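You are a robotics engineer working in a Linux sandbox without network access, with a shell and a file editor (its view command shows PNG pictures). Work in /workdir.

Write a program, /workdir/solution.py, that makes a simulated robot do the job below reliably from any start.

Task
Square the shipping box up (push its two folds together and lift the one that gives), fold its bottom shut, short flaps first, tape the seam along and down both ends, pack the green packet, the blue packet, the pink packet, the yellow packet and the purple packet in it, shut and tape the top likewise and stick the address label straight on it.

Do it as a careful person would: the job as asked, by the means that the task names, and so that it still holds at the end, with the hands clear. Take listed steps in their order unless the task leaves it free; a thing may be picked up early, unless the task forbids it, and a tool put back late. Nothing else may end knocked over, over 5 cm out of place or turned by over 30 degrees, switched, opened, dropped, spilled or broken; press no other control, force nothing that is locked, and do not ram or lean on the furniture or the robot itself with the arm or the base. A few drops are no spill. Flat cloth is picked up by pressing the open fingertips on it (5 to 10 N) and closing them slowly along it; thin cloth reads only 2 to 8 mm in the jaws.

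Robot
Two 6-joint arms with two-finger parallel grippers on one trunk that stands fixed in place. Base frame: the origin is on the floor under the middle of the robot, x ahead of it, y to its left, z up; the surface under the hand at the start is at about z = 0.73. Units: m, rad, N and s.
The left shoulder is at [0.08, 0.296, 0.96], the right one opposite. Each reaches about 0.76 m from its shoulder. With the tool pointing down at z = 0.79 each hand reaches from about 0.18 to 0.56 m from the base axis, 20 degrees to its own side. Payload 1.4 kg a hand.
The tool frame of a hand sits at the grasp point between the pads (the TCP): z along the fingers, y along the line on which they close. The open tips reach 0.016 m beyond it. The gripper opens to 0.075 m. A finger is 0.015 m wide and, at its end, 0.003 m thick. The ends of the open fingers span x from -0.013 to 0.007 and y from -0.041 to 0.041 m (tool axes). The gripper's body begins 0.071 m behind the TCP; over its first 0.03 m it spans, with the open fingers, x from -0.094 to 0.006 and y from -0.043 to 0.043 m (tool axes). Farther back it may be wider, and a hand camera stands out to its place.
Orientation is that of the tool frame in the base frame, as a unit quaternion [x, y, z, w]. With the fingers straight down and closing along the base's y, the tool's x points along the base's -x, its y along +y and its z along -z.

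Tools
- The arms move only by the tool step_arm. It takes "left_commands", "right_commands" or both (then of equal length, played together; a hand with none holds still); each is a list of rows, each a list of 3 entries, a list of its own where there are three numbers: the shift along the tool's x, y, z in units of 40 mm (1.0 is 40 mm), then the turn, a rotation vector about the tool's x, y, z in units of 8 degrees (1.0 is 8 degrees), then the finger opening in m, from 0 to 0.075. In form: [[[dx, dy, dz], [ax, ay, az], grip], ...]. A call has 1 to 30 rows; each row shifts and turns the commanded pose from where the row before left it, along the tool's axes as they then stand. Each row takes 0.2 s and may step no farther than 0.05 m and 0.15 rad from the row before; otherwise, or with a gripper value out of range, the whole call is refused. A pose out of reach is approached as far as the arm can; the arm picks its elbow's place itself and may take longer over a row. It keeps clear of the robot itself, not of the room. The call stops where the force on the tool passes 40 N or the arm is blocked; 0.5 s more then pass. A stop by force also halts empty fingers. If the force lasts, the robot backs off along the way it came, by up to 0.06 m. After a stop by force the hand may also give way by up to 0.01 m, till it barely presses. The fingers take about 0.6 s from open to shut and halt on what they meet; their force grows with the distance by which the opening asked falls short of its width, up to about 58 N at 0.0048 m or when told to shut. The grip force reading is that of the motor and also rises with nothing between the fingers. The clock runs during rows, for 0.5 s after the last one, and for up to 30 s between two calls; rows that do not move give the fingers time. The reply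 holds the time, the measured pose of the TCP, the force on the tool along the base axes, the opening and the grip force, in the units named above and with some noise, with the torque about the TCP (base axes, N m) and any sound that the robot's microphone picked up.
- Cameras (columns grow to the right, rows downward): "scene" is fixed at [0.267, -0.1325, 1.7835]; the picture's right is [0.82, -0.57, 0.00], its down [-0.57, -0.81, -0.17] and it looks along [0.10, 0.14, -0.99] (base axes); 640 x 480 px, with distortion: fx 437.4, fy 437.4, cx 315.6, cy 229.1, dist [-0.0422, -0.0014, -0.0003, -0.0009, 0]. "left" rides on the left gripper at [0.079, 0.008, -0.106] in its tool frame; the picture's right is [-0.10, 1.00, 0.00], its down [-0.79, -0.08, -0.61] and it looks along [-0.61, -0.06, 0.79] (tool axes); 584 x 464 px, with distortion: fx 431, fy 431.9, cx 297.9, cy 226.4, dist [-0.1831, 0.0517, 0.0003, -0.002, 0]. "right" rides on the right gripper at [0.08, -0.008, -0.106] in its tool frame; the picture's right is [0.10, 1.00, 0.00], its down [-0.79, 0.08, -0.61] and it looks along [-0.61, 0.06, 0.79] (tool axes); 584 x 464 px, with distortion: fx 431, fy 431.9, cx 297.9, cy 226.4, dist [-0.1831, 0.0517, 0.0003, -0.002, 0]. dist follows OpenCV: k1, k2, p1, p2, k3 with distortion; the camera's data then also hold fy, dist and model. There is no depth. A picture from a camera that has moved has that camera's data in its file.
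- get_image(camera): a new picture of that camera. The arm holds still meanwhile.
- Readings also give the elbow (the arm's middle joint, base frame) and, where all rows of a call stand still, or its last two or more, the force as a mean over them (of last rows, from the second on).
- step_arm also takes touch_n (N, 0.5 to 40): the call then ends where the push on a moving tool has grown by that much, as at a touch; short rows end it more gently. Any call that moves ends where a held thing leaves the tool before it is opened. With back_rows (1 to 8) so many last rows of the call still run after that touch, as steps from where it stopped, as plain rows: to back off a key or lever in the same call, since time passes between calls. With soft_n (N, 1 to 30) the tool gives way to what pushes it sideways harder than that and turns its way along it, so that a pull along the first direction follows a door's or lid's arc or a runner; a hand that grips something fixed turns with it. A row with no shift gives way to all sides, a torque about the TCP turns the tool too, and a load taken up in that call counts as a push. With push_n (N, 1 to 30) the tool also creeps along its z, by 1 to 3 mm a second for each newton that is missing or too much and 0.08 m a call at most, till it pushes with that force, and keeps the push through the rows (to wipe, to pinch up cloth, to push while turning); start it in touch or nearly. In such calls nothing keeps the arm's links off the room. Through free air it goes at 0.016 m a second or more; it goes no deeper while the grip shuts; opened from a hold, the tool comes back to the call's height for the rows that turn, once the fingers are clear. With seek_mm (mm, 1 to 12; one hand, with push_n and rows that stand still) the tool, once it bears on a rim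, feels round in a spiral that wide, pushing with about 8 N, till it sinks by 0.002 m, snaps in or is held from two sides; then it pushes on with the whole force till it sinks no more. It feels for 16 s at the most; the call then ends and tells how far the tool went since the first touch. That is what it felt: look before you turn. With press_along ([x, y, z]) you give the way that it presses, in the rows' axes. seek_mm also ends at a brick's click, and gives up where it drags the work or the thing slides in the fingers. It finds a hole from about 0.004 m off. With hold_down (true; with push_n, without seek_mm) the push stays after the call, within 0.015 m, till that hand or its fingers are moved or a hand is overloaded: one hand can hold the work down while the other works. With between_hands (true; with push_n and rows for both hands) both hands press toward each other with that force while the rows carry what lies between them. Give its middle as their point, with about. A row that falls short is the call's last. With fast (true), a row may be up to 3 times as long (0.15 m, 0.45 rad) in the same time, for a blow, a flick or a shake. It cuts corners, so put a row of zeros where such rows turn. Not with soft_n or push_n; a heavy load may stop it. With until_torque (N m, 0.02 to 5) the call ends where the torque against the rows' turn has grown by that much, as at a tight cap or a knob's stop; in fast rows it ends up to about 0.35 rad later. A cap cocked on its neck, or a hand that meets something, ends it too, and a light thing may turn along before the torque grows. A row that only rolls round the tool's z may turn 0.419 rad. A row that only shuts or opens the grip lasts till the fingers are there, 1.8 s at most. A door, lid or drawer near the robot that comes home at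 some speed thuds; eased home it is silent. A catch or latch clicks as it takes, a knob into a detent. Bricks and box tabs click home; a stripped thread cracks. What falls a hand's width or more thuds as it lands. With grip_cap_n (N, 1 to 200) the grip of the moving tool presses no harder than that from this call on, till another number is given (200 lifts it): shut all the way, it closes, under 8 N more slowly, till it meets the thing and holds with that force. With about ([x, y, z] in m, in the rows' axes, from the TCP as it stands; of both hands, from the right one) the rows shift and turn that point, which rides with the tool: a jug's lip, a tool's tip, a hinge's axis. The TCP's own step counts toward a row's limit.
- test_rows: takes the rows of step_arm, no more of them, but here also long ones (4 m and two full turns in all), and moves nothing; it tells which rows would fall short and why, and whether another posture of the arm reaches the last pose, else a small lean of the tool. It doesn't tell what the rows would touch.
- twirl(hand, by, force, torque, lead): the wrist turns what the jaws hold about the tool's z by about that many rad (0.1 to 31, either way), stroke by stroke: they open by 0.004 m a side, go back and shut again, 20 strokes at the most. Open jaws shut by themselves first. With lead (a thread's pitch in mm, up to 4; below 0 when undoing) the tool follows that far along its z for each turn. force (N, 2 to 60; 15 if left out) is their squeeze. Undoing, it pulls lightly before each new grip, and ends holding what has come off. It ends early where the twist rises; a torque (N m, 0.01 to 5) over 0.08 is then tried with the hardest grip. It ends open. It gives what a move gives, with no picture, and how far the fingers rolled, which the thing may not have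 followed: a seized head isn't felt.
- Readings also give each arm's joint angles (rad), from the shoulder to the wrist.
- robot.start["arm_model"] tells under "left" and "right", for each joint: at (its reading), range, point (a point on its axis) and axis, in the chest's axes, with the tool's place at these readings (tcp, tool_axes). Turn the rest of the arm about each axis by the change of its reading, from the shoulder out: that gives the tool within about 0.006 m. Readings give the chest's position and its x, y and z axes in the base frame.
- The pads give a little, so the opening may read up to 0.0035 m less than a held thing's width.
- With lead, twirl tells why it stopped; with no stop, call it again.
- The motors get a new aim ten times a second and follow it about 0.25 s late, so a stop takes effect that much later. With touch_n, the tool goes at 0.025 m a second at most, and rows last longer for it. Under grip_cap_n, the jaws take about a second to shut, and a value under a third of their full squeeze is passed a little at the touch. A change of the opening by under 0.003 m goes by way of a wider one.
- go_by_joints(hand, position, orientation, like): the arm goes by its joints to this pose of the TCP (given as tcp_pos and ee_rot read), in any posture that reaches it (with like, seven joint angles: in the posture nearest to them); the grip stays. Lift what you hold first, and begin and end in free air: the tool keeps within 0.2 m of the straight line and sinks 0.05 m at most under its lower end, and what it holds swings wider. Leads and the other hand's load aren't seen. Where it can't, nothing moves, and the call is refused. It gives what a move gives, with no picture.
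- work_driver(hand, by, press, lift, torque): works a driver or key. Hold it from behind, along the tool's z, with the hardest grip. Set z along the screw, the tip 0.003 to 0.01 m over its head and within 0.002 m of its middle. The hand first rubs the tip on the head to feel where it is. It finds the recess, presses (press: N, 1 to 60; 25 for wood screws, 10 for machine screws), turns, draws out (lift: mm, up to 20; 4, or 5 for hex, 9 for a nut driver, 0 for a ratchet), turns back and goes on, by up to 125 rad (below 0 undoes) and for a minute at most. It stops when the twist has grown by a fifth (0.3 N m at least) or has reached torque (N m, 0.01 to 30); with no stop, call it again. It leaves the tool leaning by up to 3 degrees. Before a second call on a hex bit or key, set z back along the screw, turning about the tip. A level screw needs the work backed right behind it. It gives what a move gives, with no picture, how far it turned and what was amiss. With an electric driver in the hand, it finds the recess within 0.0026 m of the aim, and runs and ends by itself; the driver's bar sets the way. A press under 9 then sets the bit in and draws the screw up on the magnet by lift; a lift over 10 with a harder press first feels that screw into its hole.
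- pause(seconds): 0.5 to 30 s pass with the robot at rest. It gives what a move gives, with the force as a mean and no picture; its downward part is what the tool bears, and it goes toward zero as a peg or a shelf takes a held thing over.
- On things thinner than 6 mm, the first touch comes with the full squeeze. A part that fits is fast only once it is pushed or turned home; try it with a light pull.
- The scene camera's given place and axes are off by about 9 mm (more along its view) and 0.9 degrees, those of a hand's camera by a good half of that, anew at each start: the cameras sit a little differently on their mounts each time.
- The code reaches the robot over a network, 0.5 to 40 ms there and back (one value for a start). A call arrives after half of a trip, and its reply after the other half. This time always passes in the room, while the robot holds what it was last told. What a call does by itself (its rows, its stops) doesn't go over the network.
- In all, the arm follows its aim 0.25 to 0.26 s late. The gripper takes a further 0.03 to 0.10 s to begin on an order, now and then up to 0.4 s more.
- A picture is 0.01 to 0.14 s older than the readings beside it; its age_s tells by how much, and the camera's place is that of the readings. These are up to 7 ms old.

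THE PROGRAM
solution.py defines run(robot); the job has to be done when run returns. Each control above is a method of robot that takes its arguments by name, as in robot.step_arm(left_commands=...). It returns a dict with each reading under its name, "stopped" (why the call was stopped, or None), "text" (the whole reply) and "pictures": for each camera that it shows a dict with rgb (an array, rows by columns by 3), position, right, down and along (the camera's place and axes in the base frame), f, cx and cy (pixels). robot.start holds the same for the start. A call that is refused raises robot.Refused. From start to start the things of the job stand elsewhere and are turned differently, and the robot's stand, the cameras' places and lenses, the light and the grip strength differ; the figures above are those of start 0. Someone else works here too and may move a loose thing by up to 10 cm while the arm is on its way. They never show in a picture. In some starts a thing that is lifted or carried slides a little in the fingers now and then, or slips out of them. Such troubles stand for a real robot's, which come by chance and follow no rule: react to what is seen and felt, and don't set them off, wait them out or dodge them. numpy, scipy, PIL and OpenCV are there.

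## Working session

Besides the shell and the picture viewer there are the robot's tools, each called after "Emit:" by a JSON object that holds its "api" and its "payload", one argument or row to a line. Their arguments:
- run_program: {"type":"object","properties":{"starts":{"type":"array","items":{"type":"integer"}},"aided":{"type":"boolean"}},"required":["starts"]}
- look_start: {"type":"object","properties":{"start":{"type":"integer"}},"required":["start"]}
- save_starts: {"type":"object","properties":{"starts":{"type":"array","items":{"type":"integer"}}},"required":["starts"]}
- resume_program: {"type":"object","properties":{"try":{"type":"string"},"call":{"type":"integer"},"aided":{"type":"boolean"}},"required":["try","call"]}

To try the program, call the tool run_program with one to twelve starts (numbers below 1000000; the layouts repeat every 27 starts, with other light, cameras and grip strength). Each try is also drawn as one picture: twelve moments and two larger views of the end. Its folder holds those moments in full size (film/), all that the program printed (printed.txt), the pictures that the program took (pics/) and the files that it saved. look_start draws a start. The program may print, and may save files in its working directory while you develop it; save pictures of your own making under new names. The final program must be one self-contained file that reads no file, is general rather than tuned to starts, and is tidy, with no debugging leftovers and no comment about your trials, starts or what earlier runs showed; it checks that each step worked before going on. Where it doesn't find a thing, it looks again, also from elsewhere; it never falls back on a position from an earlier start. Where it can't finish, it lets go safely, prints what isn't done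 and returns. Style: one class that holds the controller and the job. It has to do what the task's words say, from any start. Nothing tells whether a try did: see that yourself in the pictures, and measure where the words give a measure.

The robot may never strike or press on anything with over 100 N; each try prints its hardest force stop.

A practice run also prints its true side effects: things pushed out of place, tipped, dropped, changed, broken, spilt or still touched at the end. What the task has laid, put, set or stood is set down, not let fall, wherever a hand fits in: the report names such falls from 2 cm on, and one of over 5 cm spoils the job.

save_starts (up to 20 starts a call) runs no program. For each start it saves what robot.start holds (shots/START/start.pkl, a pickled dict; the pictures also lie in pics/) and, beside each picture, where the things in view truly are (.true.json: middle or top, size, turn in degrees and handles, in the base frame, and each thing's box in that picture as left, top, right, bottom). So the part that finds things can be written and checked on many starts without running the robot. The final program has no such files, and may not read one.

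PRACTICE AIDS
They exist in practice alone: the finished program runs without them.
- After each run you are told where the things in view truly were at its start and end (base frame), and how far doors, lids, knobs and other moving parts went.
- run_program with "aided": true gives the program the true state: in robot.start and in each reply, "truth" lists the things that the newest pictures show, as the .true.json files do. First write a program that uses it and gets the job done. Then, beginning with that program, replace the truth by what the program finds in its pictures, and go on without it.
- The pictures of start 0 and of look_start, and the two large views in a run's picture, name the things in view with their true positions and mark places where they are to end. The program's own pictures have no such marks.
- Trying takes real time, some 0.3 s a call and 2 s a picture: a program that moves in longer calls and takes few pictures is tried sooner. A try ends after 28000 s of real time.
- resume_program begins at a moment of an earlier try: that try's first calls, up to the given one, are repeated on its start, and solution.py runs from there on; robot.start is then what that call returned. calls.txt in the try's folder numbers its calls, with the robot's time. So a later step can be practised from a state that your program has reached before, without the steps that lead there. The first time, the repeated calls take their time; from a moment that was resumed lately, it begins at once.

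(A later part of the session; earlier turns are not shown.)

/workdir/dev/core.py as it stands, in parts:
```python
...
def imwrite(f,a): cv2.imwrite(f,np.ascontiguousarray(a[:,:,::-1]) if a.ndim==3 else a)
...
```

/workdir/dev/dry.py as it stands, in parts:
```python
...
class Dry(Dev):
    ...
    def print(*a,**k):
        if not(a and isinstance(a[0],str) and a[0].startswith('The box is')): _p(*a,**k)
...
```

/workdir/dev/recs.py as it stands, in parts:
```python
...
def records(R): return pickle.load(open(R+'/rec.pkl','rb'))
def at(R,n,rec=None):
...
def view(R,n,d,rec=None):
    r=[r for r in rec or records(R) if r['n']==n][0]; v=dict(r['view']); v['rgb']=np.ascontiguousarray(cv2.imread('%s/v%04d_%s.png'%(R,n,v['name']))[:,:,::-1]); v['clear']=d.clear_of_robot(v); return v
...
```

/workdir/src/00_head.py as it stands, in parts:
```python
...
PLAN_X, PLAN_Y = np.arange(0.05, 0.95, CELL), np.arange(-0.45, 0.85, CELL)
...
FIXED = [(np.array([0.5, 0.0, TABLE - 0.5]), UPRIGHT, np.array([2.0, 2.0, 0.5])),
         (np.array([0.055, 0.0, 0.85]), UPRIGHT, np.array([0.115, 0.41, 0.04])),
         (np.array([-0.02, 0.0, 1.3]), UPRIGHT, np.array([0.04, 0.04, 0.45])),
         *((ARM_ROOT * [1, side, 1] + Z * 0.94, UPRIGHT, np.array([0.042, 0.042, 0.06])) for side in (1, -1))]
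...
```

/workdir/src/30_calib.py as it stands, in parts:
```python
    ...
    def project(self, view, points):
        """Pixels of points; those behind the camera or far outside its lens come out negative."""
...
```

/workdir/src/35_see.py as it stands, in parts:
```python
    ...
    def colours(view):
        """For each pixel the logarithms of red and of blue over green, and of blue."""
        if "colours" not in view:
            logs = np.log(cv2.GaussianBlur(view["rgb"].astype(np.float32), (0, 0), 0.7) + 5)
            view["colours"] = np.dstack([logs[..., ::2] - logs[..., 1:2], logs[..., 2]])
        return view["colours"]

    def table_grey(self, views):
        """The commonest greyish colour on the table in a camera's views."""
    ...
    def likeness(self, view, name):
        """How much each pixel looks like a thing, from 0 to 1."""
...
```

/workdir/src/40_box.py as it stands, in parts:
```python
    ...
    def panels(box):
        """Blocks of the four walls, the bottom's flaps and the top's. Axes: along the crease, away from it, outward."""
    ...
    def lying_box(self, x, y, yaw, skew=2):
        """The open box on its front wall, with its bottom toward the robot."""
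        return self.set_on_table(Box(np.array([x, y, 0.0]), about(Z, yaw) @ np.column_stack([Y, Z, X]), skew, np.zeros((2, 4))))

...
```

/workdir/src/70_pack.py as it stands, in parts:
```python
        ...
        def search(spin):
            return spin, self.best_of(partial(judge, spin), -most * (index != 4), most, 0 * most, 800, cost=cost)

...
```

Emit:
{"api": "run_program", "payload": {
  "starts": [209,212,213,214,215,216,217,218,219,220,221,222],
  "aided": true
}}

```text
start 209: the program ran to its end; ended at 1394 s after 561 calls; force stops 0; side effects: none; picture: runs/067_start209/film.png
truly, at the start (base frame, m): shipping box middle [0.465, 0.235, 0.732], turned -90.0 degrees; green packet middle [0.691, 0.31, 0.746], turned -61.0 degrees; shipping box inside top [0.42, 0.235, 0.818], turned -90.0 degrees; blue packet middle [0.679, 0.186, 0.745], turned -24.0 degrees; pink packet middle [0.657, 0.088, 0.742], turned -86.0 degrees; yellow packet middle [0.694, -0.023, 0.744], turned -129.0 degrees; purple packet middle [0.368, -0.111, 0.742], turned -108.0 degrees; address label middle [0.53, -0.15, 0.805], turned -90.0 degrees; shipping box left bottom flap middle [0.375, 0.27, 0.739], turned to 0.0 degrees (shut 90.0, open 0.0); shipping box front bottom flap middle [0.371, 0.235, 0.732], turned to 0.0 degrees (shut 90.0, open 0.0); shipping box left wall middle [0.465, 0.27, 0.739], turned to 2.0 degrees (shut 90.0, open 0.0); shipping box left top flap middle [0.555, 0.27, 0.739], turned to 0.0 degrees (shut 90.0, open 0.0); shipping box front top flap middle [0.559, 0.235, 0.732], turned to 0.0 degrees (shut 90.0, open 0.0); red tape gun middle [0.524, 0.459, 0.759], turned 10.0 degrees; shipping box back bottom flap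 middle [0.371, 0.065, 0.742], turned to 0.0 degrees (shut 90.0, open 0.0); shipping box back wall middle [0.465, 0.065, 0.742], turned to 178.0 degrees (shut 90.0, open 0.0)
truly, at the end (base frame, m): shipping box middle [0.361, 0.183, 0.782], turned 34.0 degrees; address label middle [0.386, 0.145, 0.835], turned -55.0 degrees; shipping box front top flap middle [0.385, 0.147, 0.833], turned to 90.3 degrees (shut 90.0, open 0.0); shipping box right top flap middle [0.478, 0.156, 0.829], turned to 90.5 degrees (shut 90.0, open 0.0); red tape gun middle [0.521, 0.457, 0.759], turned 10.0 degrees; shipping box left top flap middle [0.347, 0.07, 0.827], turned to 92.4 degrees (shut 90.0, open 0.0)
truly, parts that move: shipping box left bottom flap turns from 90 (shut) to 0 (open) degrees: 0 at the start, 0 to 152.5 on the way, 89.8 at the end; shipping box front bottom flap turns from 90 (shut) to 0 (open) degrees: 0 at the start, -0.6 to 90.3 on the way, 90 at the end; shipping box left wall turns from 90 (shut) to 0 (open) degrees: 2 at the start, 2 to 135 on the way, 87.7 at the end; shipping box left top flap turns from 90 (shut) to 0 (open) degrees: 0 at the start, 0 to 152.4 on the way, 92.4 at the end; shipping box front top flap turns from 90 (shut) to 0 (open) degrees: 0 at the start, -1.5 to 90.3 on the way, 90.3 at the end; shipping box back bottom flap turns from 90 (shut) to 0 (open) degrees: 0 at the start, 0 to 90.3 on the way, 90 at the end; shipping box back wall turns from 90 (shut) to 0 (open) degrees: 178 at the start, 45 to 178 on the way, 92.3 at the end; shipping box back top flap turns from 90 (shut) to 0 (open) degrees: 0 at the start, -3 to 90.3 on the way, 90.1 at the end
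packing the purple packet: not where it was: purple
packing the purple packet: not where it was: purple
packing the purple packet: not where it was: purple
The box is packed, taped and labelled.

start 212: the program ran to its end; ended at 1400 s after 573 calls; force stops 0; side effects: none; picture: runs/067_start212/film.png
truly, at the start (base frame, m): shipping box middle [0.378, 0.262, 0.732], turned -83.0 degrees; green packet middle [0.573, 0.345, 0.746], turned -95.0 degrees; shipping box inside top [0.334, 0.256, 0.818], turned -83.0 degrees; blue packet middle [0.613, 0.163, 0.745], turned -99.0 degrees; pink packet middle [0.611, 0.053, 0.742], turned -127.0 degrees; yellow packet middle [0.56, -0.042, 0.744], turned 11.0 degrees; purple packet middle [0.256, -0.107, 0.742], turned 31.0 degrees; address label middle [0.43, -0.15, 0.805], turned -90.0 degrees; shipping box left wall middle [0.374, 0.297, 0.739], turned to 2.0 degrees (shut 90.0, open 0.0); shipping box left bottom flap middle [0.284, 0.285, 0.739], turned to 0.0 degrees (shut 90.0, open 0.0); shipping box front bottom flap middle [0.285, 0.25, 0.732], turned to 0.0 degrees (shut 90.0, open 0.0); red rag middle [0.455, -0.588, 0.747]; shipping box left top flap middle [0.463, 0.309, 0.739], turned to 0.0 degrees (shut 90.0, open 0.0); shipping box front top flap middle [0.471, 0.274, 0.732], turned to 0.0 degrees (shut 90.0, open 0.0); shipping box back wall middle [0.4, 0.094, 0.742], turned to 178.0 degrees (shut 90.0, open 0.0); shipping box back bottom flap middle [0.307, 0.082, 0.742], turned to 0.0 degrees (shut 90.0, open 0.0)
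truly, at the end (base frame, m): shipping box middle [0.38, 0.156, 0.782], turned 30.0 degrees; address label middle [0.398, 0.112, 0.835], turned -59.0 degrees; shipping box front top flap middle [0.401, 0.118, 0.833], turned to 90.3 degrees (shut 90.0, open 0.0); tub's lid middle [-0.01, 0.698, 1.048], turned 90.0 degrees; small tub middle [-0.01, 0.698, 1.0], turned 90.0 degrees; red rag middle [0.455, -0.588, 0.747]; shipping box right top flap middle [0.492, 0.12, 0.829], turned to 90.8 degrees (shut 90.0, open 0.0); shipping box left top flap middle [0.355, 0.042, 0.829], turned to 90.7 degrees (shut 90.0, open 0.0)
truly, parts that move: shipping box left wall turns from 90 (shut) to 0 (open) degrees: 2 at the start, 2 to 135 on the way, 89.4 at the end; shipping box left bottom flap turns from 90 (shut) to 0 (open) degrees: 0 at the start, 0 to 149.5 on the way, 89.7 at the end; shipping box front bottom flap turns from 90 (shut) to 0 (open) degrees: 0 at the start, -0.8 to 90.3 on the way, 90 at the end; shipping box left top flap turns from 90 (shut) to 0 (open) degrees: 0 at the start, 0 to 149.8 on the way, 90.7 at the end; shipping box front top flap turns from 90 (shut) to 0 (open) degrees: 0 at the start, 0 to 90.3 on the way, 90.3 at the end; shipping box back wall turns from 90 (shut) to 0 (open) degrees: 178 at the start, 45 to 178 on the way, 90.6 at the end; shipping box back bottom flap turns from 90 (shut) to 0 (open) degrees: 0 at the start, 0 to 90.3 on the way, 90 at the end; shipping box back top flap turns from 90 (shut) to 0 (open) degrees: 0 at the start, -0.6 to 90.3 on the way, 90.1 at the end
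laying the tape gun down: stopped in row 28 (left hand): the held thing left the tool; the commanded pose is now the measured one
putting the gun back: not where it was: gun
putting the gun back: the tape gun isn't in sight
putting the gun back: not where it was: gun
putting the gun back: not where it was: gun
putting the gun back: the tape gun isn't in sight

start 213: the program ran to its end; ended at 1268 s after 508 calls; force stops 0; side effects: yellow packet was let fall 2 cm into its place; picture: runs/067_start213/film.png
truly, at the start (base frame, m): shipping box middle [0.421, 0.273, 0.732], turned -79.0 degrees; green packet middle [0.663, 0.337, 0.746], turned -76.0 degrees; shipping box inside top [0.377, 0.265, 0.818], turned -79.0 degrees; blue packet middle [0.651, 0.215, 0.745], turned -156.0 degrees; pink packet middle [0.697, -0.019, 0.742], turned 49.0 degrees; yellow packet middle [0.677, 0.114, 0.744], turned 107.0 degrees; purple packet middle [0.387, -0.095, 0.742], turned 50.0 degrees; address label middle [0.523, -0.092, 0.805], turned -91.0 degrees; shipping box left bottom flap middle [0.326, 0.291, 0.739], turned to 0.0 degrees (shut 90.0, open 0.0); shipping box front bottom flap middle [0.329, 0.255, 0.732], turned to 0.0 degrees (shut 90.0, open 0.0); shipping box left wall middle [0.414, 0.308, 0.739], turned to 2.0 degrees (shut 90.0, open 0.0); shipping box back bottom flap middle [0.361, 0.089, 0.742], turned to 0.0 degrees (shut 90.0, open 0.0); shipping box left top flap middle [0.503, 0.325, 0.739], turned to 0.0 degrees (shut 90.0, open 0.0); shipping box back wall middle [0.453, 0.107, 0.742], turned to 178.0 degrees (shut 90.0, open 0.0); shipping box front top flap middle [0.513, 0.291, 0.732], turned to 0.0 degrees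 (shut 90.0, open 0.0); shipping box right bottom flap middle [0.372, 0.055, 0.735], turned to -0.0 degrees (shut 90.0, open 0.0)
truly, at the end (base frame, m): shipping box middle [0.366, 0.201, 0.782], turned 36.0 degrees; address label middle [0.4, 0.161, 0.835], turned -55.0 degrees; shipping box front top flap middle [0.391, 0.166, 0.833], turned to 90.2 degrees (shut 90.0, open 0.0); shipping box right top flap middle [0.481, 0.177, 0.828], turned to 91.0 degrees (shut 90.0, open 0.0); shipping box left top flap middle [0.353, 0.085, 0.828], turned to 91.0 degrees (shut 90.0, open 0.0); red tape gun middle [0.496, 0.526, 0.759], turned 15.0 degrees; shipping box back top flap middle [0.443, 0.096, 0.833], turned to 90.1 degrees (shut 90.0, open 0.0); shipping box right wall middle [0.516, 0.202, 0.782], turned to 89.5 degrees (shut 90.0, open 0.0)
truly, parts that move: shipping box left bottom flap turns from 90 (shut) to 0 (open) degrees: 0 at the start, 0 to 150 on the way, 89.7 at the end; shipping box front bottom flap turns from 90 (shut) to 0 (open) degrees: 0 at the start, 0 to 90.4 on the way, 90 at the end; shipping box left wall turns from 90 (shut) to 0 (open) degrees: 2 at the start, 2 to 135 on the way, 89.5 at the end; shipping box back bottom flap turns from 90 (shut) to 0 (open) degrees: 0 at the start, 0 to 90.4 on the way, 90.1 at the end; shipping box left top flap turns from 90 (shut) to 0 (open) degrees: 0 at the start, -1.3 to 150 on the way, 91 at the end; shipping box back wall turns from 90 (shut) to 0 (open) degrees: 178 at the start, 45 to 178 on the way, 90.5 at the end; shipping box front top flap turns from 90 (shut) to 0 (open) degrees: 0 at the start, -0.6 to 90.3 on the way, 90.2 at the end; shipping box right bottom flap turns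 from 90 (shut) to 0 (open) degrees: -0 at the start, -0 to 151 on the way, 89.7 at the end
The box is packed, taped and labelled.

start 214: the program ran to its end; ended at 1120 s after 456 calls; force stops 0; side effects: none; picture: runs/067_start214/film.png
truly, at the start (base frame, m): green packet middle [0.609, 0.263, 0.746], turned -98.0 degrees; shipping box inside top [0.321, 0.18, 0.818], turned -74.0 degrees; blue packet middle [0.646, 0.142, 0.745], turned -87.0 degrees; pink packet middle [0.639, 0.046, 0.742], turned -15.0 degrees; yellow packet middle [0.631, -0.15, 0.744], turned -139.0 degrees; purple packet middle [0.351, -0.196, 0.742], turned -110.0 degrees; address label middle [0.458, -0.169, 0.805], turned -91.0 degrees; shipping box left wall middle [0.354, 0.226, 0.739], turned to 2.0 degrees (shut 90.0, open 0.0); shipping box left bottom flap middle [0.268, 0.2, 0.739], turned to 0.0 degrees (shut 90.0, open 0.0); shipping box front bottom flap middle [0.274, 0.166, 0.732], turned to 0.0 degrees (shut 90.0, open 0.0); shipping box left top flap middle [0.44, 0.251, 0.739], turned to 0.0 degrees (shut 90.0, open 0.0); shipping box front top flap middle [0.454, 0.219, 0.732], turned to 0.0 degrees (shut 90.0, open 0.0); red rag middle [0.505, -0.638, 0.747]; shipping box back wall middle [0.412, 0.029, 0.742], turned to 178.0 degrees (shut 90.0, open 0.0); shipping box back bottom flap middle [0.322, 0.003, 0.742], turned to 0.0 degrees (shut 90.0, open 0.0); shipping box back top flap middle [0.502, 0.056, 0.742], turned to 0.0 degrees (shut 90.0, open 0.0)
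truly, at the end (base frame, m): shipping box middle [0.385, 0.168, 0.782], turned 33.0 degrees; address label middle [0.401, 0.119, 0.835], turned -57.0 degrees; shipping box front top flap middle [0.409, 0.132, 0.833], turned to 90.2 degrees (shut 90.0, open 0.0); red tape gun middle [0.526, 0.442, 0.759], turned 18.0 degrees; shipping box right top flap middle [0.495, 0.138, 0.829], turned to 89.9 degrees (shut 90.0, open 0.0); label feeder middle [0.484, -0.169, 0.767], turned -91.0 degrees; shipping box left top flap middle [0.365, 0.049, 0.829], turned to 90.9 degrees (shut 90.0, open 0.0)
truly, parts that move: shipping box left wall turns from 90 (shut) to 0 (open) degrees: 2 at the start, 2 to 135 on the way, 92.1 at the end; shipping box left bottom flap turns from 90 (shut) to 0 (open) degrees: 0 at the start, 0 to 152.3 on the way, 89.8 at the end; shipping box front bottom flap turns from 90 (shut) to 0 (open) degrees: 0 at the start, -0.2 to 90.3 on the way, 90 at the end; shipping box left top flap turns from 90 (shut) to 0 (open) degrees: 0 at the start, 0 to 150.2 on the way, 90.9 at the end; shipping box front top flap turns from 90 (shut) to 0 (open) degrees: 0 at the start, 0 to 90.3 on the way, 90.2 at the end; shipping box back wall turns from 90 (shut) to 0 (open) degrees: 178 at the start, 45 to 178 on the way, 87.9 at the end; shipping box back bottom flap turns from 90 (shut) to 0 (open) degrees: 0 at the start, 0 to 90.3 on the way, 90 at the end; shipping box back top flap turns from 90 (shut) to 0 (open) degrees: 0 at the start, -0.6 to 90.3 on the way, 90.1 at the end
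The box is packed, taped and labelled.

start 215: the program ran to its end; ended at 427 s after 302 calls; force stops 0; side effects: none; picture: runs/067_start215/film.png
truly, at the start (base frame, m): shipping box middle [0.415, 0.185, 0.732], turned -90.0 degrees; green packet middle [0.61, 0.27, 0.746], turned -87.0 degrees; shipping box inside top [0.37, 0.185, 0.818], turned -90.0 degrees; blue packet middle [0.625, 0.159, 0.745], turned 3.0 degrees; pink packet middle [0.607, 0.05, 0.742], turned 109.0 degrees; yellow packet middle [0.648, -0.1, 0.744], turned 85.0 degrees; purple packet middle [0.373, -0.187, 0.742], turned 156.0 degrees; address label middle [0.48, -0.2, 0.805], turned -90.0 degrees; shipping box left bottom flap middle [0.325, 0.22, 0.739], turned to 0.0 degrees (shut 90.0, open 0.0); shipping box front bottom flap middle [0.321, 0.185, 0.732], turned to 0.0 degrees (shut 90.0, open 0.0); shipping box left wall middle [0.415, 0.22, 0.739], turned to 2.0 degrees (shut 90.0, open 0.0); shipping box left top flap middle [0.505, 0.22, 0.739], turned to 0.0 degrees (shut 90.0, open 0.0); shipping box front top flap middle [0.509, 0.185, 0.732], turned to 0.0 degrees (shut 90.0, open 0.0); red rag middle [0.505, -0.638, 0.747]; shipping box back bottom flap middle [0.321, 0.015, 0.742], turned to 0.0 degrees (shut 90.0, open 0.0); shipping box back wall middle [0.415, 0.015, 0.742], turned to 178.0 degrees (shut 90.0, open 0.0)
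truly, at the end (base frame, m): shipping box middle [0.415, 0.185, 0.732], turned -90.0 degrees; green packet middle [0.61, 0.27, 0.746], turned -87.0 degrees; shipping box inside top [0.37, 0.185, 0.818], turned -90.0 degrees; blue packet middle [0.625, 0.159, 0.745], turned 3.0 degrees; pink packet middle [0.607, 0.05, 0.742], turned 109.0 degrees; yellow packet middle [0.648, -0.1, 0.744], turned 85.0 degrees; purple packet middle [0.373, -0.187, 0.742], turned 156.0 degrees; address label middle [0.48, -0.2, 0.805], turned -90.0 degrees; shipping box left bottom flap middle [0.325, 0.22, 0.739], turned to 0.0 degrees (shut 90.0, open 0.0); red tape gun middle [0.474, 0.409, 0.759], turned 10.0 degrees; shipping box front bottom flap middle [0.321, 0.185, 0.732], turned to 0.0 degrees (shut 90.0, open 0.0); shipping box left wall middle [0.415, 0.22, 0.739], turned to 2.0 degrees (shut 90.0, open 0.0); shipping box left top flap middle [0.505, 0.22, 0.739], turned to 0.0 degrees (shut 90.0, open 0.0); label feeder middle [0.506, -0.2, 0.767], turned -90.0 degrees
truly, parts that move: shipping box left bottom flap turns from 90 (shut) to 0 (open) degrees: 0 at the start, 0 to 0 on the way, 0 at the end; shipping box front bottom flap turns from 90 (shut) to 0 (open) degrees: 0 at the start, 0 to 0 on the way, 0 at the end; shipping box left wall turns from 90 (shut) to 0 (open) degrees: 2 at the start, 2 to 2 on the way, 2 at the end; shipping box left top flap turns from 90 (shut) to 0 (open) degrees: 0 at the start, 0 to 0 on the way, 0 at the end; shipping box front top flap turns from 90 (shut) to 0 (open) degrees: 0 at the start, 0 to 0 on the way, 0 at the end; shipping box back bottom flap turns from 90 (shut) to 0 (open) degrees: 0 at the start, 0 to 0 on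 the way, 0 at the end; shipping box back wall turns from 90 (shut) to 0 (open) degrees: 178 at the start, 178 to 178 on the way, 178 at the end; shipping box back top flap turns from 90 (shut) to 0 (open) degrees: 0 at the start, 0 to 0 on the way, 0 at the end
finding the things: the flat box isn't in sight
finding the things: the flat box isn't in sight
finding the things: the flat box isn't in sight
finding the things: the flat box isn't in sight
finding the things: the flat box isn't in sight

start 216: the program ran to its end; ended at 1153 s after 466 calls; force stops 0; side effects: none; picture: runs/067_start216/film.png
truly, at the start (base frame, m): shipping box middle [0.424, 0.229, 0.732], turned -87.0 degrees; green packet middle [0.629, 0.3, 0.746], turned 128.0 degrees; shipping box inside top [0.38, 0.227, 0.818], turned -87.0 degrees; blue packet middle [0.65, 0.19, 0.745], turned -1.0 degrees; pink packet middle [0.623, 0.09, 0.742], turned -56.0 degrees; yellow packet middle [0.648, -0.028, 0.744], turned 73.0 degrees; purple packet middle [0.332, -0.142, 0.742], turned -152.0 degrees; address label middle [0.465, -0.124, 0.805], turned -85.0 degrees; shipping box left bottom flap middle [0.333, 0.26, 0.739], turned to 0.0 degrees (shut 90.0, open 0.0); shipping box front bottom flap middle [0.331, 0.224, 0.732], turned to 0.0 degrees (shut 90.0, open 0.0); shipping box left wall middle [0.423, 0.264, 0.739], turned to 2.0 degrees (shut 90.0, open 0.0); shipping box left top flap middle [0.512, 0.269, 0.739], turned to 0.0 degrees (shut 90.0, open 0.0); shipping box front top flap middle [0.518, 0.234, 0.732], turned to 0.0 degrees (shut 90.0, open 0.0); red rag middle [0.505, -0.588, 0.747]; shipping box back bottom flap middle [0.339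, 0.055, 0.742], turned to 0.0 degrees (shut 90.0, open 0.0); shipping box back wall middle [0.433, 0.059, 0.742], turned to 178.0 degrees (shut 90.0, open 0.0)
truly, at the end (base frame, m): shipping box middle [0.386, 0.188, 0.782], turned 31.0 degrees; address label middle [0.401, 0.141, 0.835], turned -60.0 degrees; shipping box front top flap middle [0.408, 0.151, 0.833], turned to 90.3 degrees (shut 90.0, open 0.0); red tape gun middle [0.457, 0.503, 0.759], turned 9.0 degrees; shipping box right top flap middle [0.495, 0.154, 0.828], turned to 91.9 degrees (shut 90.0, open 0.0); shipping box left top flap middle [0.362, 0.07, 0.829], turned to 90.0 degrees (shut 90.0, open 0.0); shipping box back top flap middle [0.448, 0.073, 0.833], turned to 90.1 degrees (shut 90.0, open 0.0); shipping box right wall middle [0.533, 0.175, 0.782], turned to 92.1 degrees (shut 90.0, open 0.0); red rag middle [0.505, -0.588, 0.747]
truly, parts that move: shipping box left bottom flap turns from 90 (shut) to 0 (open) degrees: 0 at the start, 0 to 150.6 on the way, 89.7 at the end; shipping box front bottom flap turns from 90 (shut) to 0 (open) degrees: 0 at the start, -1.5 to 90.3 on the way, 90 at the end; shipping box left wall turns from 90 (shut) to 0 (open) degrees: 2 at the start, 2 to 135 on the way, 92.1 at the end; shipping box left top flap turns from 90 (shut) to 0 (open) degrees: 0 at the start, 0 to 147 on the way, 90 at the end; shipping box front top flap turns from 90 (shut) to 0 (open) degrees: 0 at the start, 0 to 90.3 on the way, 90.3 at the end; shipping box back bottom flap turns from 90 (shut) to 0 (open) degrees: 0 at the start, -1.5 to 90.3 on the way, 90 at the end; shipping box back wall turns from 90 (shut) to 0 (open) degrees: 178 at the start, 45 to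 178 on the way, 87.9 at the end; shipping box back top flap turns from 90 (shut) to 0 (open) degrees: 0 at the start, -0.7 to 90.3 on the way, 90.1 at the end
The box is packed, taped and labelled.

start 217: the program ran to its end; ended at 1750 s after 715 calls; force stops 0; side effects: parcel label is still touched; picture: runs/067_start217/film.png
truly, at the start (base frame, m): shipping box middle [0.365, 0.185, 0.732], turned -90.0 degrees; green packet middle [0.57, 0.216, 0.746], turned 122.0 degrees; shipping box inside top [0.32, 0.185, 0.818], turned -90.0 degrees; blue packet middle [0.581, 0.106, 0.745], turned -4.0 degrees; pink packet middle [0.605, 0.025, 0.742], turned -71.0 degrees; yellow packet middle [0.564, -0.117, 0.744], turned 83.0 degrees; purple packet middle [0.222, -0.171, 0.742], turned 108.0 degrees; address label middle [0.43, -0.2, 0.805], turned -90.0 degrees; shipping box left bottom flap middle [0.275, 0.22, 0.739], turned to 0.0 degrees (shut 90.0, open 0.0); shipping box front bottom flap middle [0.271, 0.185, 0.732], turned to 0.0 degrees (shut 90.0, open 0.0); shipping box left wall middle [0.365, 0.22, 0.739], turned to 2.0 degrees (shut 90.0, open 0.0); shipping box back bottom flap middle [0.271, 0.015, 0.742], turned to 0.0 degrees (shut 90.0, open 0.0); shipping box left top flap middle [0.455, 0.22, 0.739], turned to 0.0 degrees (shut 90.0, open 0.0); shipping box back wall middle [0.365, 0.015, 0.742], turned to 178.0 degrees (shut 90.0, open 0.0); shipping box front top flap middle [0.459, 0.185, 0.732], turned to 0.0 degrees (shut 90.0, open 0.0); shipping box right wall middle [0.365, -0.02, 0.735], turned to 2.0 degrees (shut 90.0, open 0.0)
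truly, at the end (base frame, m): shipping box middle [0.385, 0.171, 0.782], turned 30.0 degrees; address label middle [0.406, 0.13, 0.848], turned -59.0 degrees; shipping box left top flap middle [0.358, 0.055, 0.828], turned to 91.7 degrees (shut 90.0, open 0.0); shipping box front top flap middle [0.406, 0.134, 0.833], turned to 90.3 degrees (shut 90.0, open 0.0); shipping box back top flap middle [0.447, 0.056, 0.833], turned to 90.3 degrees (shut 90.0, open 0.0); shipping box left wall middle [0.32, 0.034, 0.782], turned to 90.9 degrees (shut 90.0, open 0.0); shipping box right top flap middle [0.494, 0.135, 0.828], turned to 91.0 degrees (shut 90.0, open 0.0); shipping box back wall middle [0.468, 0.019, 0.782], turned to 89.1 degrees (shut 90.0, open 0.0); shipping box right wall middle [0.532, 0.155, 0.782], turned to 90.9 degrees (shut 90.0, open 0.0); label feeder middle [0.456, -0.2, 0.767], turned -90.0 degrees; tub's lid middle [-0.01, 0.648, 1.048], turned 90.0 degrees; small tub middle [-0.01, 0.648, 1.0], turned 90.0 degrees; parcel leaflet middle [0.754, 0.1, 0.863], turned -90.0 degrees
truly, parts that move: shipping box left bottom flap turns from 90 (shut) to 0 (open) degrees: 0 at the start, 0 to 149.1 on the way, 89.8 at the end; shipping box front bottom flap turns from 90 (shut) to 0 (open) degrees: 0 at the start, -1.4 to 90.3 on the way, 90 at the end; shipping box left wall turns from 90 (shut) to 0 (open) degrees: 2 at the start, 2 to 135 on the way, 90.9 at the end; shipping box back bottom flap turns from 90 (shut) to 0 (open) degrees: 0 at the start, -1.5 to 90.3 on the way, 90 at the end; shipping box left top flap turns from 90 (shut) to 0 (open) degrees: 0 at the start, 0 to 151.7 on the way, 91.7 at the end; shipping box back wall turns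 from 90 (shut) to 0 (open) degrees: 178 at the start, 45 to 178 on the way, 89.1 at the end; shipping box front top flap turns from 90 (shut) to 0 (open) degrees: 0 at the start, -0.3 to 90.3 on the way, 90.3 at the end; shipping box right wall turns from 90 (shut) to 0 (open) degrees: 2 at the start, 2 to 135 on the way, 90.9 at the end
squaring the box: not where it was: box
sealing the bottom: the tape has a gap
sealing the bottom: the tape has a gap
sealing the bottom: the tape has a gap
sealing the top: the tape has a gap
sealing the top: the tape has a gap

start 218: the program ran to its end; ended at 1257 s after 502 calls; force stops 0; side effects: none; picture: runs/067_start218/film.png
truly, at the start (base frame, m): shipping box middle [0.492, 0.249, 0.732], turned -95.0 degrees; green packet middle [0.677, 0.343, 0.746], turned -101.0 degrees; shipping box inside top [0.448, 0.253, 0.818], turned -95.0 degrees; blue packet middle [0.683, 0.221, 0.745], turned -145.0 degrees; pink packet middle [0.641, -0.158, 0.742], turned -95.0 degrees; yellow packet middle [0.664, -0.052, 0.744], turned 37.0 degrees; purple packet middle [0.403, -0.128, 0.742], turned 137.0 degrees; address label middle [0.516, -0.13, 0.805], turned -89.0 degrees; shipping box left bottom flap middle [0.406, 0.292, 0.739], turned to 0.0 degrees (shut 90.0, open 0.0); shipping box front bottom flap middle [0.399, 0.257, 0.732], turned to 0.0 degrees (shut 90.0, open 0.0); shipping box left wall middle [0.495, 0.284, 0.739], turned to 2.0 degrees (shut 90.0, open 0.0); shipping box back bottom flap middle [0.384, 0.088, 0.742], turned to 0.0 degrees (shut 90.0, open 0.0); red rag middle [0.555, -0.588, 0.747]; shipping box back wall middle [0.477, 0.08, 0.742], turned to 178.0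 degrees (shut 90.0, open 0.0); shipping box left top flap middle [0.585, 0.276, 0.739], turned to 0.0 degrees (shut 90.0, open 0.0); shipping box front top flap middle [0.586, 0.241, 0.732], turned to 0.0 degrees (shut 90.0, open 0.0)
truly, at the end (base frame, m): shipping box middle [0.365, 0.193, 0.782], turned 36.0 degrees; address label middle [0.386, 0.149, 0.835], turned -54.0 degrees; shipping box front top flap middle [0.391, 0.159, 0.833], turned to 90.2 degrees (shut 90.0, open 0.0); shipping box right top flap middle [0.477, 0.169, 0.829], turned to 90.0 degrees (shut 90.0, open 0.0); shipping box left top flap middle [0.352, 0.074, 0.829], turned to 90.3 degrees (shut 90.0, open 0.0); shipping box back top flap middle [0.437, 0.085, 0.833], turned to 90.1 degrees (shut 90.0, open 0.0); shipping box right wall middle [0.512, 0.194, 0.782], turned to 92.0 degrees (shut 90.0, open 0.0)
truly, parts that move: shipping box left bottom flap turns from 90 (shut) to 0 (open) degrees: 0 at the start, 0 to 151.7 on the way, 89.7 at the end; shipping box front bottom flap turns from 90 (shut) to 0 (open) degrees: 0 at the start, -0.2 to 90.3 on the way, 90 at the end; shipping box left wall turns from 90 (shut) to 0 (open) degrees: 2 at the start, 2 to 135 on the way, 92 at the end; shipping box back bottom flap turns from 90 (shut) to 0 (open) degrees: 0 at the start, 0 to 90.3 on the way, 90 at the end; shipping box back wall turns from 90 (shut) to 0 (open) degrees: 178 at the start, 45 to 178 on the way, 88 at the end; shipping box left top flap turns from 90 (shut) to 0 (open) degrees: 0 at the start, 0 to 149 on the way, 90.3 at the end; shipping box front top flap turns from 90 (shut) to 0 (open) degrees: 0 at the start, 0 to 90.3 on the way, 90.2 at the end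; shipping box back top flap turns from 90 (shut) to 0 (open) degrees: 0 at the start, -0.7 to 90.3 on the way, 90.1 at the end
The box is packed, taped and labelled.

start 219: the program ran to its end; ended at 1374 s after 532 calls; force stops 0; side effects: none; picture: runs/067_start219/film.png
truly, at the start (base frame, m): shipping box middle [0.415, 0.235, 0.732], turned -90.0 degrees; green packet middle [0.61, 0.32, 0.746], turned -87.0 degrees; shipping box inside top [0.37, 0.235, 0.818], turned -90.0 degrees; blue packet middle [0.61, 0.2, 0.745], turned -92.0 degrees; pink packet middle [0.637, 0.057, 0.742], turned 10.0 degrees; yellow packet middle [0.623, -0.127, 0.744], turned -37.0 degrees; purple packet middle [0.359, -0.153, 0.742], turned -110.0 degrees; address label middle [0.48, -0.15, 0.805], turned -90.0 degrees; shipping box left bottom flap middle [0.325, 0.27, 0.739], turned to 0.0 degrees (shut 90.0, open 0.0); shipping box left wall middle [0.415, 0.27, 0.739], turned to 2.0 degrees (shut 90.0, open 0.0); shipping box front bottom flap middle [0.321, 0.235, 0.732], turned to 0.0 degrees (shut 90.0, open 0.0); shipping box left top flap middle [0.505, 0.27, 0.739], turned to 0.0 degrees (shut 90.0, open 0.0); shipping box front top flap middle [0.509, 0.235, 0.732], turned to 0.0 degrees (shut 90.0, open 0.0); red rag middle [0.505, -0.588, 0.747]; shipping box back bottom flap middle [0.321, 0.065, 0.742], turned to 0.0 degrees (shut 90.0, open 0.0); shipping box back wall middle [0.415, 0.065, 0.742], turned to 178.0 degrees (shut 90.0, open 0.0)
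truly, at the end (base frame, m): shipping box middle [0.36, 0.195, 0.782], turned 33.0 degrees; address label middle [0.376, 0.154, 0.835], turned -56.0 degrees; shipping box front top flap middle [0.383, 0.159, 0.833], turned to 90.3 degrees (shut 90.0, open 0.0); red tape gun middle [0.474, 0.458, 0.759], turned 10.0 degrees; shipping box right top flap middle [0.476, 0.166, 0.826], turned to 94.0 degrees (shut 90.0, open 0.0); shipping box left top flap middle [0.343, 0.082, 0.829], turned to 90.1 degrees (shut 90.0, open 0.0); shipping box back top flap middle [0.436, 0.089, 0.833], turned to 90.2 degrees (shut 90.0, open 0.0); shipping box right wall middle [0.511, 0.191, 0.782], turned to 88.1 degrees (shut 90.0, open 0.0); red rag middle [0.505, -0.588, 0.747]; shipping box left wall middle [0.308, 0.057, 0.782], turned to 88.1 degrees (shut 90.0, open 0.0)
truly, parts that move: shipping box left bottom flap turns from 90 (shut) to 0 (open) degrees: 0 at the start, 0 to 149.3 on the way, 89.8 at the end; shipping box left wall turns from 90 (shut) to 0 (open) degrees: 2 at the start, 2 to 135 on the way, 88.1 at the end; shipping box front bottom flap turns from 90 (shut) to 0 (open) degrees: 0 at the start, -1.8 to 90.3 on the way, 90 at the end; shipping box left top flap turns from 90 (shut) to 0 (open) degrees: 0 at the start, 0 to 148.7 on the way, 90.1 at the end; shipping box front top flap turns from 90 (shut) to 0 (open) degrees: 0 at the start, -0.2 to 90.3 on the way, 90.3 at the end; shipping box back bottom flap turns from 90 (shut) to 0 (open) degrees: 0 at the start, -1.5 to 90.3 on the way, 90 at the end; shipping box back wall turns from 90 (shut) to 0 (open) degrees: 178 at the start, 45 to 178 on the way, 91.9 at the end; shipping box back top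 flap turns from 90 (shut) to 0 (open) degrees: 0 at the start, -1 to 90.4 on the way, 90.2 at the end
squaring the box: the box doesn't stay square
The box is packed, taped and labelled.

start 220: the program ran to its end; ended at 1153 s after 457 calls; force stops 0; side effects: none; picture: runs/067_start220/film.png
truly, at the start (base frame, m): shipping box middle [0.439, 0.21, 0.732], turned -80.0 degrees; green packet middle [0.658, 0.252, 0.746], turned 162.0 degrees; shipping box inside top [0.395, 0.202, 0.818], turned -80.0 degrees; blue packet middle [0.655, 0.146, 0.745], turned -121.0 degrees; pink packet middle [0.618, -0.164, 0.742], turned -109.0 degrees; yellow packet middle [0.66, 0.017, 0.744], turned 78.0 degrees; purple packet middle [0.365, -0.197, 0.742], turned -20.0 degrees; address label middle [0.474, -0.183, 0.805], turned -85.0 degrees; shipping box left bottom flap middle [0.344, 0.229, 0.739], turned to 0.0 degrees (shut 90.0, open 0.0); shipping box front bottom flap middle [0.346, 0.194, 0.732], turned to 0.0 degrees (shut 90.0, open 0.0); shipping box left wall middle [0.433, 0.244, 0.739], turned to 2.0 degrees (shut 90.0, open 0.0); shipping box back bottom flap middle [0.374, 0.027, 0.742], turned to 0.0 degrees (shut 90.0, open 0.0); shipping box left top flap middle [0.522, 0.259, 0.739], turned to 0.0 degrees (shut 90.0, open 0.0); shipping box front top flap middle [0.531, 0.225, 0.732], turned to 0.0 degrees (shut 90.0, open 0.0); shipping box back wall middle [0.467, 0.042, 0.742], turned to 178.0 degrees (shut 90.0, open 0.0); red rag middle [0.505, -0.638, 0.747]
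truly, at the end (base frame, m): shipping box middle [0.37, 0.191, 0.782], turned 32.0 degrees; address label middle [0.386, 0.142, 0.835], turned -58.0 degrees; tub's lid middle [0.04, 0.648, 1.048], turned 90.0 degrees; small tub middle [0.04, 0.648, 1.0], turned 90.0 degrees; shipping box front top flap middle [0.393, 0.154, 0.833], turned to 90.3 degrees (shut 90.0, open 0.0); red tape gun middle [0.47, 0.449, 0.759], turned 6.0 degrees; shipping box right top flap middle [0.48, 0.158, 0.828], turned to 92.1 degrees (shut 90.0, open 0.0); shipping box left top flap middle [0.347, 0.074, 0.829], turned to 90.7 degrees (shut 90.0, open 0.0); shipping box back top flap middle [0.435, 0.078, 0.833], turned to 90.1 degrees (shut 90.0, open 0.0); shipping box right wall middle [0.517, 0.18, 0.782], turned to 91.5 degrees (shut 90.0, open 0.0)
truly, parts that move: shipping box left bottom flap turns from 90 (shut) to 0 (open) degrees: 0 at the start, 0 to 150.6 on the way, 89.8 at the end; shipping box front bottom flap turns from 90 (shut) to 0 (open) degrees: 0 at the start, -1.3 to 90.3 on the way, 90 at the end; shipping box left wall turns from 90 (shut) to 0 (open) degrees: 2 at the start, 2 to 135 on the way, 91.5 at the end; shipping box back bottom flap turns from 90 (shut) to 0 (open) degrees: 0 at the start, -1.1 to 90.3 on the way, 90 at the end; shipping box left top flap turns from 90 (shut) to 0 (open) degrees: 0 at the start, 0 to 149.6 on the way, 90.7 at the end; shipping box front top flap turns from 90 (shut) to 0 (open) degrees: 0 at the start, 0 to 90.4 on the way, 90.3 at the end; shipping box back wall turns from 90 (shut) to 0 (open) degrees: 178 at the start, 45 to 178 on the way, 88.5 at the end; shipping box back top flap turns from 90 (shut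) to 0 (open) degrees: 0 at the start, -0.6 to 90.3 on the way, 90.1 at the end
The box is packed, taped and labelled.

start 221: the program ran to its end; ended at 1531 s after 602 calls; force stops 0; side effects: none; picture: runs/067_start221/film.png
truly, at the start (base frame, m): shipping box middle [0.365, 0.284, 0.732], turned -92.0 degrees; green packet middle [0.569, 0.377, 0.746], turned -91.0 degrees; shipping box inside top [0.32, 0.285, 0.818], turned -92.0 degrees; blue packet middle [0.578, 0.259, 0.745], turned -104.0 degrees; pink packet middle [0.561, 0.163, 0.742], turned 22.0 degrees; yellow packet middle [0.583, 0.02, 0.744], turned -36.0 degrees; purple packet middle [0.284, -0.057, 0.742], turned 39.0 degrees; address label middle [0.413, -0.098, 0.805], turned -90.0 degrees; shipping box right bottom flap middle [0.269, 0.082, 0.735], turned to -0.0 degrees (shut 90.0, open 0.0); shipping box back bottom flap middle [0.266, 0.117, 0.742], turned to 0.0 degrees (shut 90.0, open 0.0); shipping box back wall middle [0.36, 0.114, 0.742], turned to 178.0 degrees (shut 90.0, open 0.0); label feeder middle [0.439, -0.098, 0.767], turned -90.0 degrees; shipping box left bottom flap middle [0.276, 0.322, 0.739], turned to 0.0 degrees (shut 90.0, open 0.0); shipping box back top flap middle [0.454, 0.111, 0.742], turned to 0.0 degrees (shut 90.0, open 0.0); shipping box front bottom flap middle [0.271, 0.287, 0.732], turned to 0.0 degrees (shut 90.0, open 0.0); shipping box left wall middle [0.366, 0.319, 0.739], turned to 2.0 degrees (shut 90.0, open 0.0)
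truly, at the end (base frame, m): shipping box middle [0.376, 0.197, 0.782], turned 35.0 degrees; address label middle [0.4, 0.156, 0.835], turned -55.0 degrees; shipping box front top flap middle [0.4, 0.161, 0.833], turned to 90.2 degrees (shut 90.0, open 0.0); red rag middle [0.455, -0.538, 0.747]; shipping box right top flap middle [0.493, 0.171, 0.829], turned to 90.3 degrees (shut 90.0, open 0.0); red tape gun middle [0.461, 0.549, 0.759], turned 22.0 degrees; shipping box left top flap middle [0.362, 0.084, 0.828], turned to 91.6 degrees (shut 90.0, open 0.0); shipping box back top flap middle [0.455, 0.093, 0.833], turned to 90.1 degrees (shut 90.0, open 0.0); shipping box right wall middle [0.528, 0.197, 0.782], turned to 87.7 degrees (shut 90.0, open 0.0); small tub middle [-0.01, 0.748, 1.0], turned 90.0 degrees
truly, parts that move: shipping box right bottom flap turns from 90 (shut) to 0 (open) degrees: -0 at the start, -0 to 149.8 on the way, 89.7 at the end; shipping box back bottom flap turns from 90 (shut) to 0 (open) degrees: 0 at the start, 0 to 90.3 on the way, 90 at the end; shipping box back wall turns from 90 (shut) to 0 (open) degrees: 178 at the start, 45 to 178 on the way, 92.3 at the end; shipping box left bottom flap turns from 90 (shut) to 0 (open) degrees: 0 at the start, 0 to 148.2 on the way, 89.7 at the end; shipping box back top flap turns from 90 (shut) to 0 (open) degrees: 0 at the start, -0.6 to 90.3 on the way, 90.1 at the end; shipping box front bottom flap turns from 90 (shut) to 0 (open) degrees: 0 at the start, -0.2 to 90.3 on the way, 90 at the end; shipping box left wall turns from 90 (shut) to 0 (open) degrees: 2 at the start, 2 to 135 on the way, 87.7 at the end; shipping box left top flap turns from 90 (shut) to 0 (open)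 degrees: 0 at the start, 0 to 151.4 on the way, 91.6 at the end
sealing the bottom: the tape doesn't take
sealing the bottom: the tape doesn't take
sealing the bottom: the tape doesn't take
sealing the bottom: the tape doesn't take
The box is packed, taped and labelled.

start 222: the program ran to its end; ended at 1168 s after 485 calls; force stops 0; side effects: none; picture: runs/067_start222/film.png
truly, at the start (base frame, m): shipping box middle [0.383, 0.223, 0.732], turned -73.0 degrees; green packet middle [0.602, 0.33, 0.746], turned -92.0 degrees; shipping box inside top [0.341, 0.21, 0.818], turned -73.0 degrees; blue packet middle [0.631, 0.206, 0.745], turned -148.0 degrees; pink packet middle [0.639, 0.064, 0.742], turned -95.0 degrees; yellow packet middle [0.666, -0.114, 0.744], turned 53.0 degrees; purple packet middle [0.388, -0.148, 0.742], turned -52.0 degrees; address label middle [0.487, -0.142, 0.805], turned -88.0 degrees; shipping box left bottom flap middle [0.287, 0.23, 0.739], turned to 0.0 degrees (shut 90.0, open 0.0); shipping box left wall middle [0.373, 0.257, 0.739], turned to 2.0 degrees (shut 90.0, open 0.0); shipping box front bottom flap middle [0.294, 0.195, 0.732], turned to 0.0 degrees (shut 90.0, open 0.0); shipping box left top flap middle [0.459, 0.283, 0.739], turned to 0.0 degrees (shut 90.0, open 0.0); red rag middle [0.505, -0.588, 0.747]; shipping box front top flap middle [0.473, 0.251, 0.732], turned to 0.0 degrees (shut 90.0, open 0.0); shipping box back bottom flap middle [0.344, 0.033, 0.742], turned to 0.0 degrees (shut 90.0, open 0.0); shipping box back wall middle [0.434, 0.061, 0.742], turned to 178.0 degrees (shut 90.0, open 0.0)
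truly, at the end (base frame, m): shipping box middle [0.349, 0.197, 0.782], turned 36.0 degrees; address label middle [0.371, 0.154, 0.835], turned -54.0 degrees; shipping box front top flap middle [0.375, 0.162, 0.833], turned to 90.2 degrees (shut 90.0, open 0.0); shipping box right top flap middle [0.461, 0.173, 0.829], turned to 90.3 degrees (shut 90.0, open 0.0); shipping box left top flap middle [0.336, 0.078, 0.829], turned to 90.7 degrees (shut 90.0, open 0.0); shipping box back top flap middle [0.422, 0.089, 0.833], turned to 90.1 degrees (shut 90.0, open 0.0); shipping box right wall middle [0.497, 0.197, 0.782], turned to 91.7 degrees (shut 90.0, open 0.0); red tape gun middle [0.532, 0.465, 0.759], turned 0.0 degrees; red rag middle [0.505, -0.588, 0.747]
truly, parts that move: shipping box left bottom flap turns from 90 (shut) to 0 (open) degrees: 0 at the start, 0 to 154.4 on the way, 89.8 at the end; shipping box left wall turns from 90 (shut) to 0 (open) degrees: 2 at the start, 2 to 135 on the way, 91.7 at the end; shipping box front bottom flap turns from 90 (shut) to 0 (open) degrees: 0 at the start, -0.2 to 90.3 on the way, 90 at the end; shipping box left top flap turns from 90 (shut) to 0 (open) degrees: 0 at the start, 0 to 151.5 on the way, 90.7 at the end; shipping box front top flap turns from 90 (shut) to 0 (open) degrees: 0 at the start, -0.2 to 90.3 on the way, 90.2 at the end; shipping box back bottom flap turns from 90 (shut) to 0 (open) degrees: 0 at the start, 0 to 90.4 on the way, 90 at the end; shipping box back wall turns from 90 (shut) to 0 (open) degrees: 178 at the start, 45 to 178 on the way, 88.3 at the end; shipping box back top flap turns from 90 (shut) to 0 (open) degrees: 0 at the start, 0 to 90.3 on the way, 90.1 at the end
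The box is packed, taped and labelled.
```

```bash
cd /workdir; cat > /tmp/t5.py <<'E'
exec(open('/workdir/dev/recs.py').read())
R='/workdir/runs/067_start215'; rec=records(R)
ns=[r['n'] for r in rec if 'view' in r and r['n']<=58]
d=at(R,ns[0],rec); d.mount=dict(at(R,59,rec).mount)
d=at(R,59,rec); st=d.state
v=view(R,ns[0],d,rec); v['place'],v['rot']=d.mount['scene']; d.grey={'scene':d.table_grey([v])}; print(d.grey,v['place'])
d.fixed=list(FIXED)
print(d.search("box", v, lambda *values: d.panels(d.lying_box(*values)),(PLAN_X.mean(), PLAN_Y.mean(), 0), range(-45, 46, 10), 0.4, d.fixed))
L=d.likeness(v,'box'); c=d.colours(v)-d.grey['scene']; u,w=d.project(v,np.array([0.415,0.1,0.74])).astype(int); print(c[w-8:w+8,u-8:u+8].mean((0,1)))
im=v['rgb'][:,:,::-1].copy(); im[v['clear']==0]//=2
cv2.imwrite('/workdir/v/m.png',np.hstack([im,np.dstack([(L*255).astype('u1')]*3)]))
E
python3 /tmp/t5.py; grep -n "SETBACK" runs/067_start215/log.txt | head -2; awk '/SETBACK stopped/{f=1} f' runs/067_start212/log.txt | grep -E "see gun|SETBACK|STEP|APPROACH|SIGHT" | cut -c1-150 | head -44; grep -B3 "SETBACK stopped" runs/067_start212/log.txt | cut -c1-220
```

```text
{'scene': array([ 0.051, -0.053,  4.395], dtype=float32)} [0.124 0.636 1.379]
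(np.float64(0.10620312308059182), np.float64(0.13323583743842365), array([0.421, 0.113, 5.   ]))
[-0.043  0.018 -2.535]
23:#58 SETBACK the flat box isn't in sight level < get_bearings < get_bearings
49:#119 SETBACK the flat box isn't in sight level < get_bearings < get_bearings
#403 SETBACK stopped in row 28 (left hand): the held thing left the tool; the commanded pose is now the measured one heed_stop < send < swing < travel
#409 STEP 12 sticking the label t=1062 cpu=306
#410     see gun 1 0.0 no merit -0.48 seen 0.70 off [-1. -2.  0.] 
#410     see gun 1 0.01 no merit -0.12 seen 0.67 off [34. 37.  0.] 
#410     see gun 1 0.5 no merit 1.78 seen 0.25 off [-113.   15.    0.] 
#410 APPROACH take_label label right 1.00 [40.]
#414     see gun 1 0.0 no merit -0.48 seen 0.70 off [-1. -2.  0.] 
#414     see gun 1 0.01 no merit -0.18 seen 0.67 off [33. 36.  0.] 
#414     see gun 1 0.5 SURE merit 2.17 seen 0.25 off [-117.   12.    0.] 
#418 APPROACH stick_label box right 1.00 [40.]
#420     see gun 1 0.0 no merit -0.49 seen 0.70 off [-1. -2.  0.] 
#420     see gun 1 0.01 no merit -0.12 seen 0.67 off [34. 37.  0.] 
#420     see gun 1 0.5 SURE merit 2.13 seen 0.25 off [-117.   12.    0.] 
#441     see gun 1 0.5 no merit 0.88 seen 0.19 off [-11.   2.   0.] 
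#441 STEP 13 putting the gun back t=1136 cpu=319
#442     see gun 1 0.5 no merit 0.88 seen 0.19 off [-11.   2.   0.] 
#444     see gun 1 0.0 no merit -0.48 seen 0.63 off [-0.  2.  0.] 
#444     see gun 1 0.01 no merit -0.14 seen 0.62 off [35. 37.  0.] 
#444     see gun 1 0.5 no merit 1.39 seen 0.24 off [-27.  97.   0.] 
#448     see gun 2 0.0 no merit -0.48 seen 0.63 off [2. 7. 0.] err [-43. -46. -20.] -9
#448     see gun 2 0.01 no merit -0.18 seen 0.62 off [35. 40.  0.] err [-10. -14. -20.] -22
#448     see gun 2 0.5 no merit 1.00 seen 0.60 off [-52.  69.   0.] err [-97.  15. -20.] 5
#450     see gun 1 0.0 no merit -0.56 seen 0.98 off [3. 3. 0.] 
#450     see gun 1 0.01 no merit 0.21 seen 0.74 off [ 2. 40.  0.] 
#450     see gun 1 0.5 no merit 1.23 seen 0.50 off [-74.  81.   0.] 
#454     see gun 2 0.0 no merit -0.62 seen 0.41 off [3. 3. 0.] err [-42. -51. -20.] -11
#454     see gun 2 0.01 no merit 0.09 seen 0.55 off [33. 34.  0.] err [-12. -20. -20.] -12
#454     see gun 2 0.5 SURE merit 2.52 seen 0.58 off [-123.   24.    0.] err [-169.  -30.  -20.] 24
#454 APPROACH take_gun gun left 1.00 [-12.6    0.47   0.06 -42.97]
#458     see gun 2 0.0 no merit 0.78 seen 0.76 off [-5.  3.  0.] err [-173.  -27.  -20.] 18
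#458     see gun 2 0.01 no merit 0.99 seen 0.65 off [-6.  5.  0.] err [-175.  -25.  -20.] 16
#458     see gun 2 0.5 no merit 1.05 seen 0.64 off [-7.  9.  0.] err [-176.  -21.  -20.] 14
#458 SETBACK not where it was: gun confirm < aim_anew < approach < approach < take_gun < stow_gun < return_gun
#463     see gun 1 0.5 no merit 1.08 seen 0.16 off [96. 74.  0.] 
#464     see gun 1 0.5 no merit 0.81 seen 0.16 off [98. 74.  0.] 
#468     see gun 2 0.0 no merit 0.09 seen 0.05 off [-2.  6.  0.] err [-171.  -23.  -20.] 29
#468     see gun 2 0.01 no merit 0.42 seen 0.12 off [ 9. -9.  0.] err [-159.  -39.  -20.] 23
#468     see gun 2 0.5 no merit 0.33 seen 0.33 off [79. 20.  0.] err [-89. -10. -20.] -21
#470     see gun 1 0.5 no merit 0.98 seen 0.17 off [-45.   1.   0.] 
#474     see gun 2 0.0 no merit 1.18 seen 0.38 off [-5.  9.  0.] err [-174.  -21.  -20.] 14
#474     see gun 2 0.01 no merit 1.43 seen 0.41 off [-7. 12.  0.] err [-175.  -18.  -20.] 12
#474     see gun 2 0.5 no merit 1.51 seen 0.43 off [-8. 12.  0.] err [-176.  -18.  -20.] 11
#476     see gun 1 0.5 no merit 0.00 seen 0.00 off [ 78. -27.   0.] 
#480     see gun 2 0.0 no merit 0.92 seen 0.71 off [-4.  5.  0.] err [-173.  -25.  -20.] 22
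#401 STEP 11 laying the tape gun down t=1040 cpu=305
#402   travel 1045.0 |r [ 0.276 -0.4    1.079] e[-0. -2. -0.] 0.5d F[-0.  0.  0.] g0.0/46  
#403   travel 1052.4 |l [0.379 0.633 0.834] e[ 9.  5. 10.] 3.4d F[-1.  0. -5.] g0.0/45 stopped in row 28 (left hand): the held thing left the tool; the commanded pose is now the measured one heard: thud stopped in row 28
#403 SETBACK stopped in row 28 (left hand): the held thing left the tool; the commanded pose is now the measured one heed_stop < send < swing < travel < lay_gun < clear_hands
```

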